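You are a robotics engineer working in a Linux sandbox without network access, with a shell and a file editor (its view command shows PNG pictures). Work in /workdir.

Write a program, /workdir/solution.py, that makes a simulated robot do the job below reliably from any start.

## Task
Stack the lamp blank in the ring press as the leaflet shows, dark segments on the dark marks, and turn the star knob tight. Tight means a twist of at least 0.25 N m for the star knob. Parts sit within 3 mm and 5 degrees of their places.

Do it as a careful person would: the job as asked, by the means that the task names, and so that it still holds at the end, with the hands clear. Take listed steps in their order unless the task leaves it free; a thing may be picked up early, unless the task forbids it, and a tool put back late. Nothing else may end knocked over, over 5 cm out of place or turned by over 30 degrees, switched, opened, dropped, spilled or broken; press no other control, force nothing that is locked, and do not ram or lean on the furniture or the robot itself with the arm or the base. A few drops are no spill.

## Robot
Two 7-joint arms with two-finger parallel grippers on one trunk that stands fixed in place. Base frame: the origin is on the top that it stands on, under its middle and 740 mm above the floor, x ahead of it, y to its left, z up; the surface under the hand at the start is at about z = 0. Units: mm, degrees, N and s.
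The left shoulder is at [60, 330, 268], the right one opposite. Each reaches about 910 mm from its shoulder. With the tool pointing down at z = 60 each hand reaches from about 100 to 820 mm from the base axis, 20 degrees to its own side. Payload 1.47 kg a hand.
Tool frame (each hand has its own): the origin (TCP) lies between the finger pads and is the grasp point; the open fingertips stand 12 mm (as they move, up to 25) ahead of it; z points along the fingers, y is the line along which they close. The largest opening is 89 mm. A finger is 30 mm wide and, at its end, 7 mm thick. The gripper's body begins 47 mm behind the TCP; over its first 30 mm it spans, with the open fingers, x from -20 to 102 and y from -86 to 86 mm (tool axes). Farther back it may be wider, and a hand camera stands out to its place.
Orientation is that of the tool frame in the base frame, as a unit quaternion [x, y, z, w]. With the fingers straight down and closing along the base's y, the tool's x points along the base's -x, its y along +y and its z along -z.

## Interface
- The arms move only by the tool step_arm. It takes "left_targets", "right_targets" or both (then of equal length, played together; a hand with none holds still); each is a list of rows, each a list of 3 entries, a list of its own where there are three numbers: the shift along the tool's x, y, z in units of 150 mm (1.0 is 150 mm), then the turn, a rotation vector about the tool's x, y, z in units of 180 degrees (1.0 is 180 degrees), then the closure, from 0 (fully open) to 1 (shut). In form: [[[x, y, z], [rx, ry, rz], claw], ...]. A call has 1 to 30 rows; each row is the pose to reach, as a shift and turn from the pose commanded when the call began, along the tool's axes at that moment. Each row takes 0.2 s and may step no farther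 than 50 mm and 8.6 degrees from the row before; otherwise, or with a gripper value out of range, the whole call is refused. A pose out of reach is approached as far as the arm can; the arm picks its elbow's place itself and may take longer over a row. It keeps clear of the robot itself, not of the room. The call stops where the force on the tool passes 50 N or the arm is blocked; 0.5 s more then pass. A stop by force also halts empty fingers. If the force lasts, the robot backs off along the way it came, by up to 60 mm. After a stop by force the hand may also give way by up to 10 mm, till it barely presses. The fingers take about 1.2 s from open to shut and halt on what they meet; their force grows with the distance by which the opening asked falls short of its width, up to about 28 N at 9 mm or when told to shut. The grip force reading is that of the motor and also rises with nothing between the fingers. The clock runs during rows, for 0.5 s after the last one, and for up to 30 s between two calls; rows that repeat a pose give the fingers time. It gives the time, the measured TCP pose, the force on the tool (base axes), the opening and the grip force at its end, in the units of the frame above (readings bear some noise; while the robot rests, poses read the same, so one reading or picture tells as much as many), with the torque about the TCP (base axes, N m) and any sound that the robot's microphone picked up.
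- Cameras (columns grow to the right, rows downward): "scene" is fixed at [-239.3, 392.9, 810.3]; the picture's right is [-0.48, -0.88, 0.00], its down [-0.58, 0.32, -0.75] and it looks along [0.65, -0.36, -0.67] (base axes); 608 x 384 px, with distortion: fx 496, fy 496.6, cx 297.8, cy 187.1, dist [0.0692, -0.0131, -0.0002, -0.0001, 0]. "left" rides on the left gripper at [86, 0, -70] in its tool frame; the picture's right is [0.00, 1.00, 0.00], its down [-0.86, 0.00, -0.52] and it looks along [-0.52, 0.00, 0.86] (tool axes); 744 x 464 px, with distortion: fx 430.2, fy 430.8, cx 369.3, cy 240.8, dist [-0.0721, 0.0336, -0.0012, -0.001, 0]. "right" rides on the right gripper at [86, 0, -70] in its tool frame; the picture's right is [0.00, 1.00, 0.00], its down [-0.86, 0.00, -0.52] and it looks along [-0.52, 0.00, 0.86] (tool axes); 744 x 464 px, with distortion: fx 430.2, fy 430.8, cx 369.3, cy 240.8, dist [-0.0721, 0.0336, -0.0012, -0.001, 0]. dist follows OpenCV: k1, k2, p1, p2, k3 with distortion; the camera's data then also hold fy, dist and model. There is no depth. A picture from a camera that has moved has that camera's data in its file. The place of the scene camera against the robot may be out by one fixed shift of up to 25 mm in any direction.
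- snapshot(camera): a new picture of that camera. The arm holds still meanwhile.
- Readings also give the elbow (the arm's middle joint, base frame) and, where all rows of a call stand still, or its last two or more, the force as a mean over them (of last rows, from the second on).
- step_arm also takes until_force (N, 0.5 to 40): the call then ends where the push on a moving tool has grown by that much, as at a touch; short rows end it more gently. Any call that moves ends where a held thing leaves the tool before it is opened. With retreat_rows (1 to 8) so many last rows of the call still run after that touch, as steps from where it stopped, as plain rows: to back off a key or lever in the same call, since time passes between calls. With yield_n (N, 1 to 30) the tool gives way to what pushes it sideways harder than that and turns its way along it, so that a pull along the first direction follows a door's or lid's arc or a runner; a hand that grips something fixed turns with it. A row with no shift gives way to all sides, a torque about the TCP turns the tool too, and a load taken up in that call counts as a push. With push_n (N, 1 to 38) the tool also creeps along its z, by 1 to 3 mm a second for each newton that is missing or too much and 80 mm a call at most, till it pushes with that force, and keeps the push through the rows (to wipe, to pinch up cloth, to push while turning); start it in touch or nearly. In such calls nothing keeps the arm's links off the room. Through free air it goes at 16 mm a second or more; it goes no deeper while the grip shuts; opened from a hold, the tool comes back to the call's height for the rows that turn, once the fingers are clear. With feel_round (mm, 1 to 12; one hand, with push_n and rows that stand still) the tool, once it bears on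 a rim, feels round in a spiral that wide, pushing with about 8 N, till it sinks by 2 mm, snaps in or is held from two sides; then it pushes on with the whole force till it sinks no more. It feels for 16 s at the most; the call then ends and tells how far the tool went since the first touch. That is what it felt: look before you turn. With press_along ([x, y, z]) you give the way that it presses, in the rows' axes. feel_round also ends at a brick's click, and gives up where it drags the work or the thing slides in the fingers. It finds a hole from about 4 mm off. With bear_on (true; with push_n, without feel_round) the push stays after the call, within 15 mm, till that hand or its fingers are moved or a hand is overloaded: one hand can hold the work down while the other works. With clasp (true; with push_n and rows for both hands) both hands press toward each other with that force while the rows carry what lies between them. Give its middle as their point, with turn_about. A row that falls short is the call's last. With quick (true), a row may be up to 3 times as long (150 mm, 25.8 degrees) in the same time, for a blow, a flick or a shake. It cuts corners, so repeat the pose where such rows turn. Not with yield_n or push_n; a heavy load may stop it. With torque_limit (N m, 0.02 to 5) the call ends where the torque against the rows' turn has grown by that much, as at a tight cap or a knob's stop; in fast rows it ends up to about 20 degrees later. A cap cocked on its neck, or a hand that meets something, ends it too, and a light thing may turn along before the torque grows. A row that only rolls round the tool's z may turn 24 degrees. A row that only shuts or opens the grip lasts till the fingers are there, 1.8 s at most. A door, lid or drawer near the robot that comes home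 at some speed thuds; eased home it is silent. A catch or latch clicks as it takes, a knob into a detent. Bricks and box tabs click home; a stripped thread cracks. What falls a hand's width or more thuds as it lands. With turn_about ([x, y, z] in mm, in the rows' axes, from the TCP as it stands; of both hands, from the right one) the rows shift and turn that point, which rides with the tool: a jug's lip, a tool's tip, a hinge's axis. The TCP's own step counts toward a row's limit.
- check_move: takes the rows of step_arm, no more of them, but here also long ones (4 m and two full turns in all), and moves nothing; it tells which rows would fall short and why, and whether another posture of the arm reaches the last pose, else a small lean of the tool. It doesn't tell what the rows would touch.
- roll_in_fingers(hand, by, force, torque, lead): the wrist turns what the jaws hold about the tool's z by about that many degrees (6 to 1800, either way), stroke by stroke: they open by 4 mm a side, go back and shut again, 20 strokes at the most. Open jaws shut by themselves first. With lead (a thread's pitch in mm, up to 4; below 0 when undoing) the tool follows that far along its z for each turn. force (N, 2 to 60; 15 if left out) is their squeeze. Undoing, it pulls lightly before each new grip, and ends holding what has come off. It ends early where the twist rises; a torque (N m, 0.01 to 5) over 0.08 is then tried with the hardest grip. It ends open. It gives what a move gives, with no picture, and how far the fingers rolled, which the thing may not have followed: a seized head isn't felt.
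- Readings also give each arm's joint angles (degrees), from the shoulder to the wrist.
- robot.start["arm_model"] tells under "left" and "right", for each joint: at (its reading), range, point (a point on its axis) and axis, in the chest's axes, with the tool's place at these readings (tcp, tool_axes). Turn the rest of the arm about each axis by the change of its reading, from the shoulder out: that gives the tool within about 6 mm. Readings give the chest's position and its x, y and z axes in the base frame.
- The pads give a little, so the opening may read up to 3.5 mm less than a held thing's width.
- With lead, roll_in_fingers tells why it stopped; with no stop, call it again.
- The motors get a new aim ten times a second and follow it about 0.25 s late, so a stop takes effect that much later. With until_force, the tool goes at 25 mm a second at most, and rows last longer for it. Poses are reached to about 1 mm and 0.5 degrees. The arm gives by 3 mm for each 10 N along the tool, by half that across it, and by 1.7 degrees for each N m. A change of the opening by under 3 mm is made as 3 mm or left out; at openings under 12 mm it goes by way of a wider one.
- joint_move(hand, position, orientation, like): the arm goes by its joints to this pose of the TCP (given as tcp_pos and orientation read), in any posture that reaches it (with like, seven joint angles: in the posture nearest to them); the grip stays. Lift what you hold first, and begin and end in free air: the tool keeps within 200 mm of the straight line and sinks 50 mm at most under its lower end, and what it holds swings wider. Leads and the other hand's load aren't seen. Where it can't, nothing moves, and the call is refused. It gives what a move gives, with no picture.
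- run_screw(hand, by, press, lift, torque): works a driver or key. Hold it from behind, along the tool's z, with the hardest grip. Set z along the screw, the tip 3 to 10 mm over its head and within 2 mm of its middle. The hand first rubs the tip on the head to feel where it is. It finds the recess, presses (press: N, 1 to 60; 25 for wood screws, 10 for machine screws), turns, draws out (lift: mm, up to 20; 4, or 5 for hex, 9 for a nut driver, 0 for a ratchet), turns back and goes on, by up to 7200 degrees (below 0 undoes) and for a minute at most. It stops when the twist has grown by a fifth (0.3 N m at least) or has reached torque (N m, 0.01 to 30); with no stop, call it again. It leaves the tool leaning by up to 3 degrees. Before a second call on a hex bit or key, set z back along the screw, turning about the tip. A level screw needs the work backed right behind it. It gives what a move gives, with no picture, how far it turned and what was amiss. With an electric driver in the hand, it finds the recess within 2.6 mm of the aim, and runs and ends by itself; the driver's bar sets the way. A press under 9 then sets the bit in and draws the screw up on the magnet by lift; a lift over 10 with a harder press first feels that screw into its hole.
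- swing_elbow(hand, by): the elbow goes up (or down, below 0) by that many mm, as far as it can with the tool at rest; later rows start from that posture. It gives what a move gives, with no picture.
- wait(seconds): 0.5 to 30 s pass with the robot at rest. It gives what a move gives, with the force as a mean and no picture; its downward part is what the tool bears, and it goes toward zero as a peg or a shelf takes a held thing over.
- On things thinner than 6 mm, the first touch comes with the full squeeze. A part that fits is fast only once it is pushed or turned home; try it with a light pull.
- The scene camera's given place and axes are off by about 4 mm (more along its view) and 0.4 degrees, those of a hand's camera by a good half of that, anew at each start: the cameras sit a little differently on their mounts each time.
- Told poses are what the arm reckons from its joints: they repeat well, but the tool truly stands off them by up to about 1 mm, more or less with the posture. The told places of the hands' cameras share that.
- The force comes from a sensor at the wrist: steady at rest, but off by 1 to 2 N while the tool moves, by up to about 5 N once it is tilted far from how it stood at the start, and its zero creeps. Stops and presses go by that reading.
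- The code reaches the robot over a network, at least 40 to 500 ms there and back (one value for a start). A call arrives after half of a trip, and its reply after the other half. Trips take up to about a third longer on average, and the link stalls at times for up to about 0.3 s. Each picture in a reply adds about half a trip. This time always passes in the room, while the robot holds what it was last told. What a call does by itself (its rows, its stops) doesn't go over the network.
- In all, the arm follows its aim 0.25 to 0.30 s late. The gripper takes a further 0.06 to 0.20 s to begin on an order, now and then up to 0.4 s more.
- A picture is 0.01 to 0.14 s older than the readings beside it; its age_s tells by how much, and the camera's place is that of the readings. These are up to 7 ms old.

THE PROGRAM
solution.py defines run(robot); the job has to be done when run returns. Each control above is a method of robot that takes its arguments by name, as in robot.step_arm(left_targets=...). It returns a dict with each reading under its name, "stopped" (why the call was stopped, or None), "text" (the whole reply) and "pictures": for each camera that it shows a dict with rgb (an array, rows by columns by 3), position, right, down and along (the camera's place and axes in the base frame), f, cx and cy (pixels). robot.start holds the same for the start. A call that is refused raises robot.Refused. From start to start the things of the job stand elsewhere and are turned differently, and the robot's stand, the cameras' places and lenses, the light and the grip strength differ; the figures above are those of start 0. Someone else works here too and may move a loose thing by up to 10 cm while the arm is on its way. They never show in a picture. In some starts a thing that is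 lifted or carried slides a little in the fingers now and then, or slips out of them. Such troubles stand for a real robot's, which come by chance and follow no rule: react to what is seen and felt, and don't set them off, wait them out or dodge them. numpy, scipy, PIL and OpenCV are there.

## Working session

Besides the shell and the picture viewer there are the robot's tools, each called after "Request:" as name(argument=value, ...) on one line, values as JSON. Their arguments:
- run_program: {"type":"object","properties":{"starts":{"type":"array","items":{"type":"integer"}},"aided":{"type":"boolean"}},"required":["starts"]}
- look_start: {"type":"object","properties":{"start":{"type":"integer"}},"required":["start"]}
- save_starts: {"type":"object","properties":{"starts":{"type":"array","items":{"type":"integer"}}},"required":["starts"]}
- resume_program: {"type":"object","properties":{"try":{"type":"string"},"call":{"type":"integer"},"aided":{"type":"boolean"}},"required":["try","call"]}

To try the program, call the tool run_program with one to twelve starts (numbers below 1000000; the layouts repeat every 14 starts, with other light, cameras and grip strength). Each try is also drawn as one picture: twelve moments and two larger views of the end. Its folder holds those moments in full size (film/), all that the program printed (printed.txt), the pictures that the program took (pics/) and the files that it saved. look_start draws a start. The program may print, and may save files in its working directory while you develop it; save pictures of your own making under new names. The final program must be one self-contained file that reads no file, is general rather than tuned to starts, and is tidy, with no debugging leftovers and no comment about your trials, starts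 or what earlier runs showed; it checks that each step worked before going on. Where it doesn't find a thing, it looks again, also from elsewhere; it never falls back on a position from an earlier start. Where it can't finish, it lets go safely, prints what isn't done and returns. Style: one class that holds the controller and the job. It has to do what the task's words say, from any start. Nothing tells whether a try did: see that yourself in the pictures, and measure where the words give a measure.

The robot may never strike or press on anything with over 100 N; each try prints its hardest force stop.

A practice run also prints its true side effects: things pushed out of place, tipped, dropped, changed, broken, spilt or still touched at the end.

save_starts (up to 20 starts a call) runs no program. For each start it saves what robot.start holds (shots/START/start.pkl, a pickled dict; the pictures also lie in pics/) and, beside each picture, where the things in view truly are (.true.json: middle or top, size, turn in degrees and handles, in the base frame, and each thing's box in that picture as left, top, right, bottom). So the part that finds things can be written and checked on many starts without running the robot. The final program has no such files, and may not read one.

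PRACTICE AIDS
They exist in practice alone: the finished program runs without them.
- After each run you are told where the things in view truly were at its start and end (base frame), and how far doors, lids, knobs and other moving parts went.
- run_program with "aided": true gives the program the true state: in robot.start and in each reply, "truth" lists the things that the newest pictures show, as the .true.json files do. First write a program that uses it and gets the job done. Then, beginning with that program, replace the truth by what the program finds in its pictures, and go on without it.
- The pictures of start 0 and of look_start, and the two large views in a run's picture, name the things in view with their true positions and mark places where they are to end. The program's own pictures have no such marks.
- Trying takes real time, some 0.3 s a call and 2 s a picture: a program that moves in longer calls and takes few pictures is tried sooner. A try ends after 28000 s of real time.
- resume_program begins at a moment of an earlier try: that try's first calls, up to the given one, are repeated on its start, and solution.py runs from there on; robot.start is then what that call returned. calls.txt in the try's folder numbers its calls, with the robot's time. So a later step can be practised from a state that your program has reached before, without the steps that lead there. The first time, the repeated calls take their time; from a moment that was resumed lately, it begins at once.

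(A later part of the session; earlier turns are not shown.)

```bash
cd /workdir; cmp solution.py runs/054_start263/solution.py && echo "identical to the file that ran"; grep -n "print(\|^class \|^def run" solution.py; grep -niE "trial|debug|todo|earlier run|start [0-9]|layout|truth|open\(|pickle" solution.py; grep -n "def tighten" -A34 solution.py | head -90; tail -45 solution.py
```

```text
identical to the file that ran
777:def footprint(view, z, step):
794:    step, points = 2.0, footprint(view, z + KINDS[kind].height, 2.0)
1431:class LampBlankJob:
2453:            print('Not done: the leaflet is not back where it lay.')
2466:                print(f'A move was refused: {refusal}')
2469:            print('The ring press was not found.')
2471:            print(f'Not done: {", ".join(self.missing())} not stacked, and the star knob not turned tight.')
2473:            print('Done.' if self.tight else 'Not done: all is stacked, but the star knob is not tight.')
2476:def run(robot):
2231:    def tighten(self, hand):
2232-        """Runs the knob down the rod stroke by stroke, and turns it till it resists well over the twist asked.
2233-        Tells whether it does; it gives up where the hand can't be wound back."""
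2234-        self.held, place, twists = None, self.tool(hand)[:3, 3], [0.55, 0.55, 0.45, 0.45, 0.35]
2235-        for _ in range(20):
2236-            self.new_stroke(hand, place)
2237-            start = self.wound(hand)
2238-            if start > -STROKE / 6:
2239-                break
2240-            self.roll(hand, STROKE, torque_limit=0.15)
2241-            place[2] -= THREAD_PITCH * (self.wound(hand) - start) / 360
2242-            if self.state['stopped'] and twists:
2243-                self.new_stroke(hand, place)
2244-                self.state = self.robot.roll_in_fingers(hand=hand, by=90, torque=twists.pop(0), lead=THREAD_PITCH)
2245-                if 'twist' in (self.state['stopped'] or ''):
2246-                    return True
2247-        return False
2248-
2249:    def tighten_anew(self):
2250-        """Reaches for the knob on the rod with the hand that has most room to turn it, and tightens it."""
2251-        tool, plans = raised(self.stack[-1].frame, 4) @ fitting_grips('star knob')[0].tool, []
2252-        ways = [[raised(turned, HOVER), turned]
2253-                for turned in (tool @ flat_pose(0, 0, yaw) for yaw in range(0, 360, 30))]
2254-        for hand in HANDS:
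2255-            options = self.approaches(hand, ways, KNOB_JAWS, [])
2256-            if options:
2257-                options.cost += self.cramp(hand, options.joints)
2258-                plans.append((hand, options))
2259-        for hand, options in sorted(plans, key=lambda plan: plan[1].cost.min())[:1]:
2260-            self.set_jaws(hand, KNOB_JAWS)
2261-            index = self.travel(hand, options)
2262-            if index is not None:
2263-                self.mishaps.append((hand, self.joints(hand)))
2264-                self.make_way_to_turn(hand)
2265-                reached = self.slide(hand, ways[options.index[index]][1], step=4, until_force=6)
2266-                self.tight = reached and self.tighten(hand)
2267-                self.let_go(hand, KINDS['star knob'].width, tool[2, 3] + HOVER)
2268-
2269-    def let_go(self, hand, width, z):
2270-        """Opens the fingers and lifts them to a height."""
2271-        self.held = None
2272-        self.set_jaws(hand, width + 12)
2273-        self.lift_to(hand, z)
2274-
2275-    def carry_to(self, spot):
2276-        """Carries the held part over a spot or, with none given, a seat. Gives its way down from there, or None."""
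2277-        options = self.plan_put(self.held, spot)
2278-        index = options and self.travel(self.held.hand, options)
2279-        if not self.holds():
2280-            self.lose(self.held)
2281-        return None if index is None or not self.held else options.ways[options.index[index]]
2282-
2283-    def put_in(self):

    def build(self):
        """Stacks part after part, till all are in or one has had too many tries, and makes sure the knob is tight."""
        most, tries = 0, 0
        while self.missing() and tries < 30:
            if tries % 10 == 9 or not (tries or most):
                self.park_card()
            self.next_part()
            most, tries = max(most, len(self.stack)), (tries + 1) * (len(self.stack) <= most)
        for _ in range(3):
            if not self.missing() and not self.tight:
                self.tighten_anew()

    def stand_back(self):
        """Puts down what is still held, puts the leaflet back and takes the hands away from the press."""
        if self.held:
            self.set_down()
        if not self.card_is_home():
            self.return_card()
        if not self.card_is_home():
            print('Not done: the leaflet is not back where it lay.')
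        rod = carry(self.press, (0, 0, ROD_TOP))
        for hand in HANDS:
            if norm(self.tool(hand)[:3, 3] - rod) < 250:
                rests = self.rests(hand)
                rests.cost += np.maximum(300 - norm(link_frames(hand, rests.joints)[0][:, 6] - rod), 0)
                self.travel(hand, rests)

    def run(self):
        if self.survey():
            try:
                self.build()
            except self.robot.Refused as refusal:
                print(f'A move was refused: {refusal}')
            self.stand_back()
        else:
            print('The ring press was not found.')
        if self.missing():
            print(f'Not done: {", ".join(self.missing())} not stacked, and the star knob not turned tight.')
        else:
            print('Done.' if self.tight else 'Not done: all is stacked, but the star knob is not tight.')


def run(robot):
    LampBlankJob(robot).run()
```

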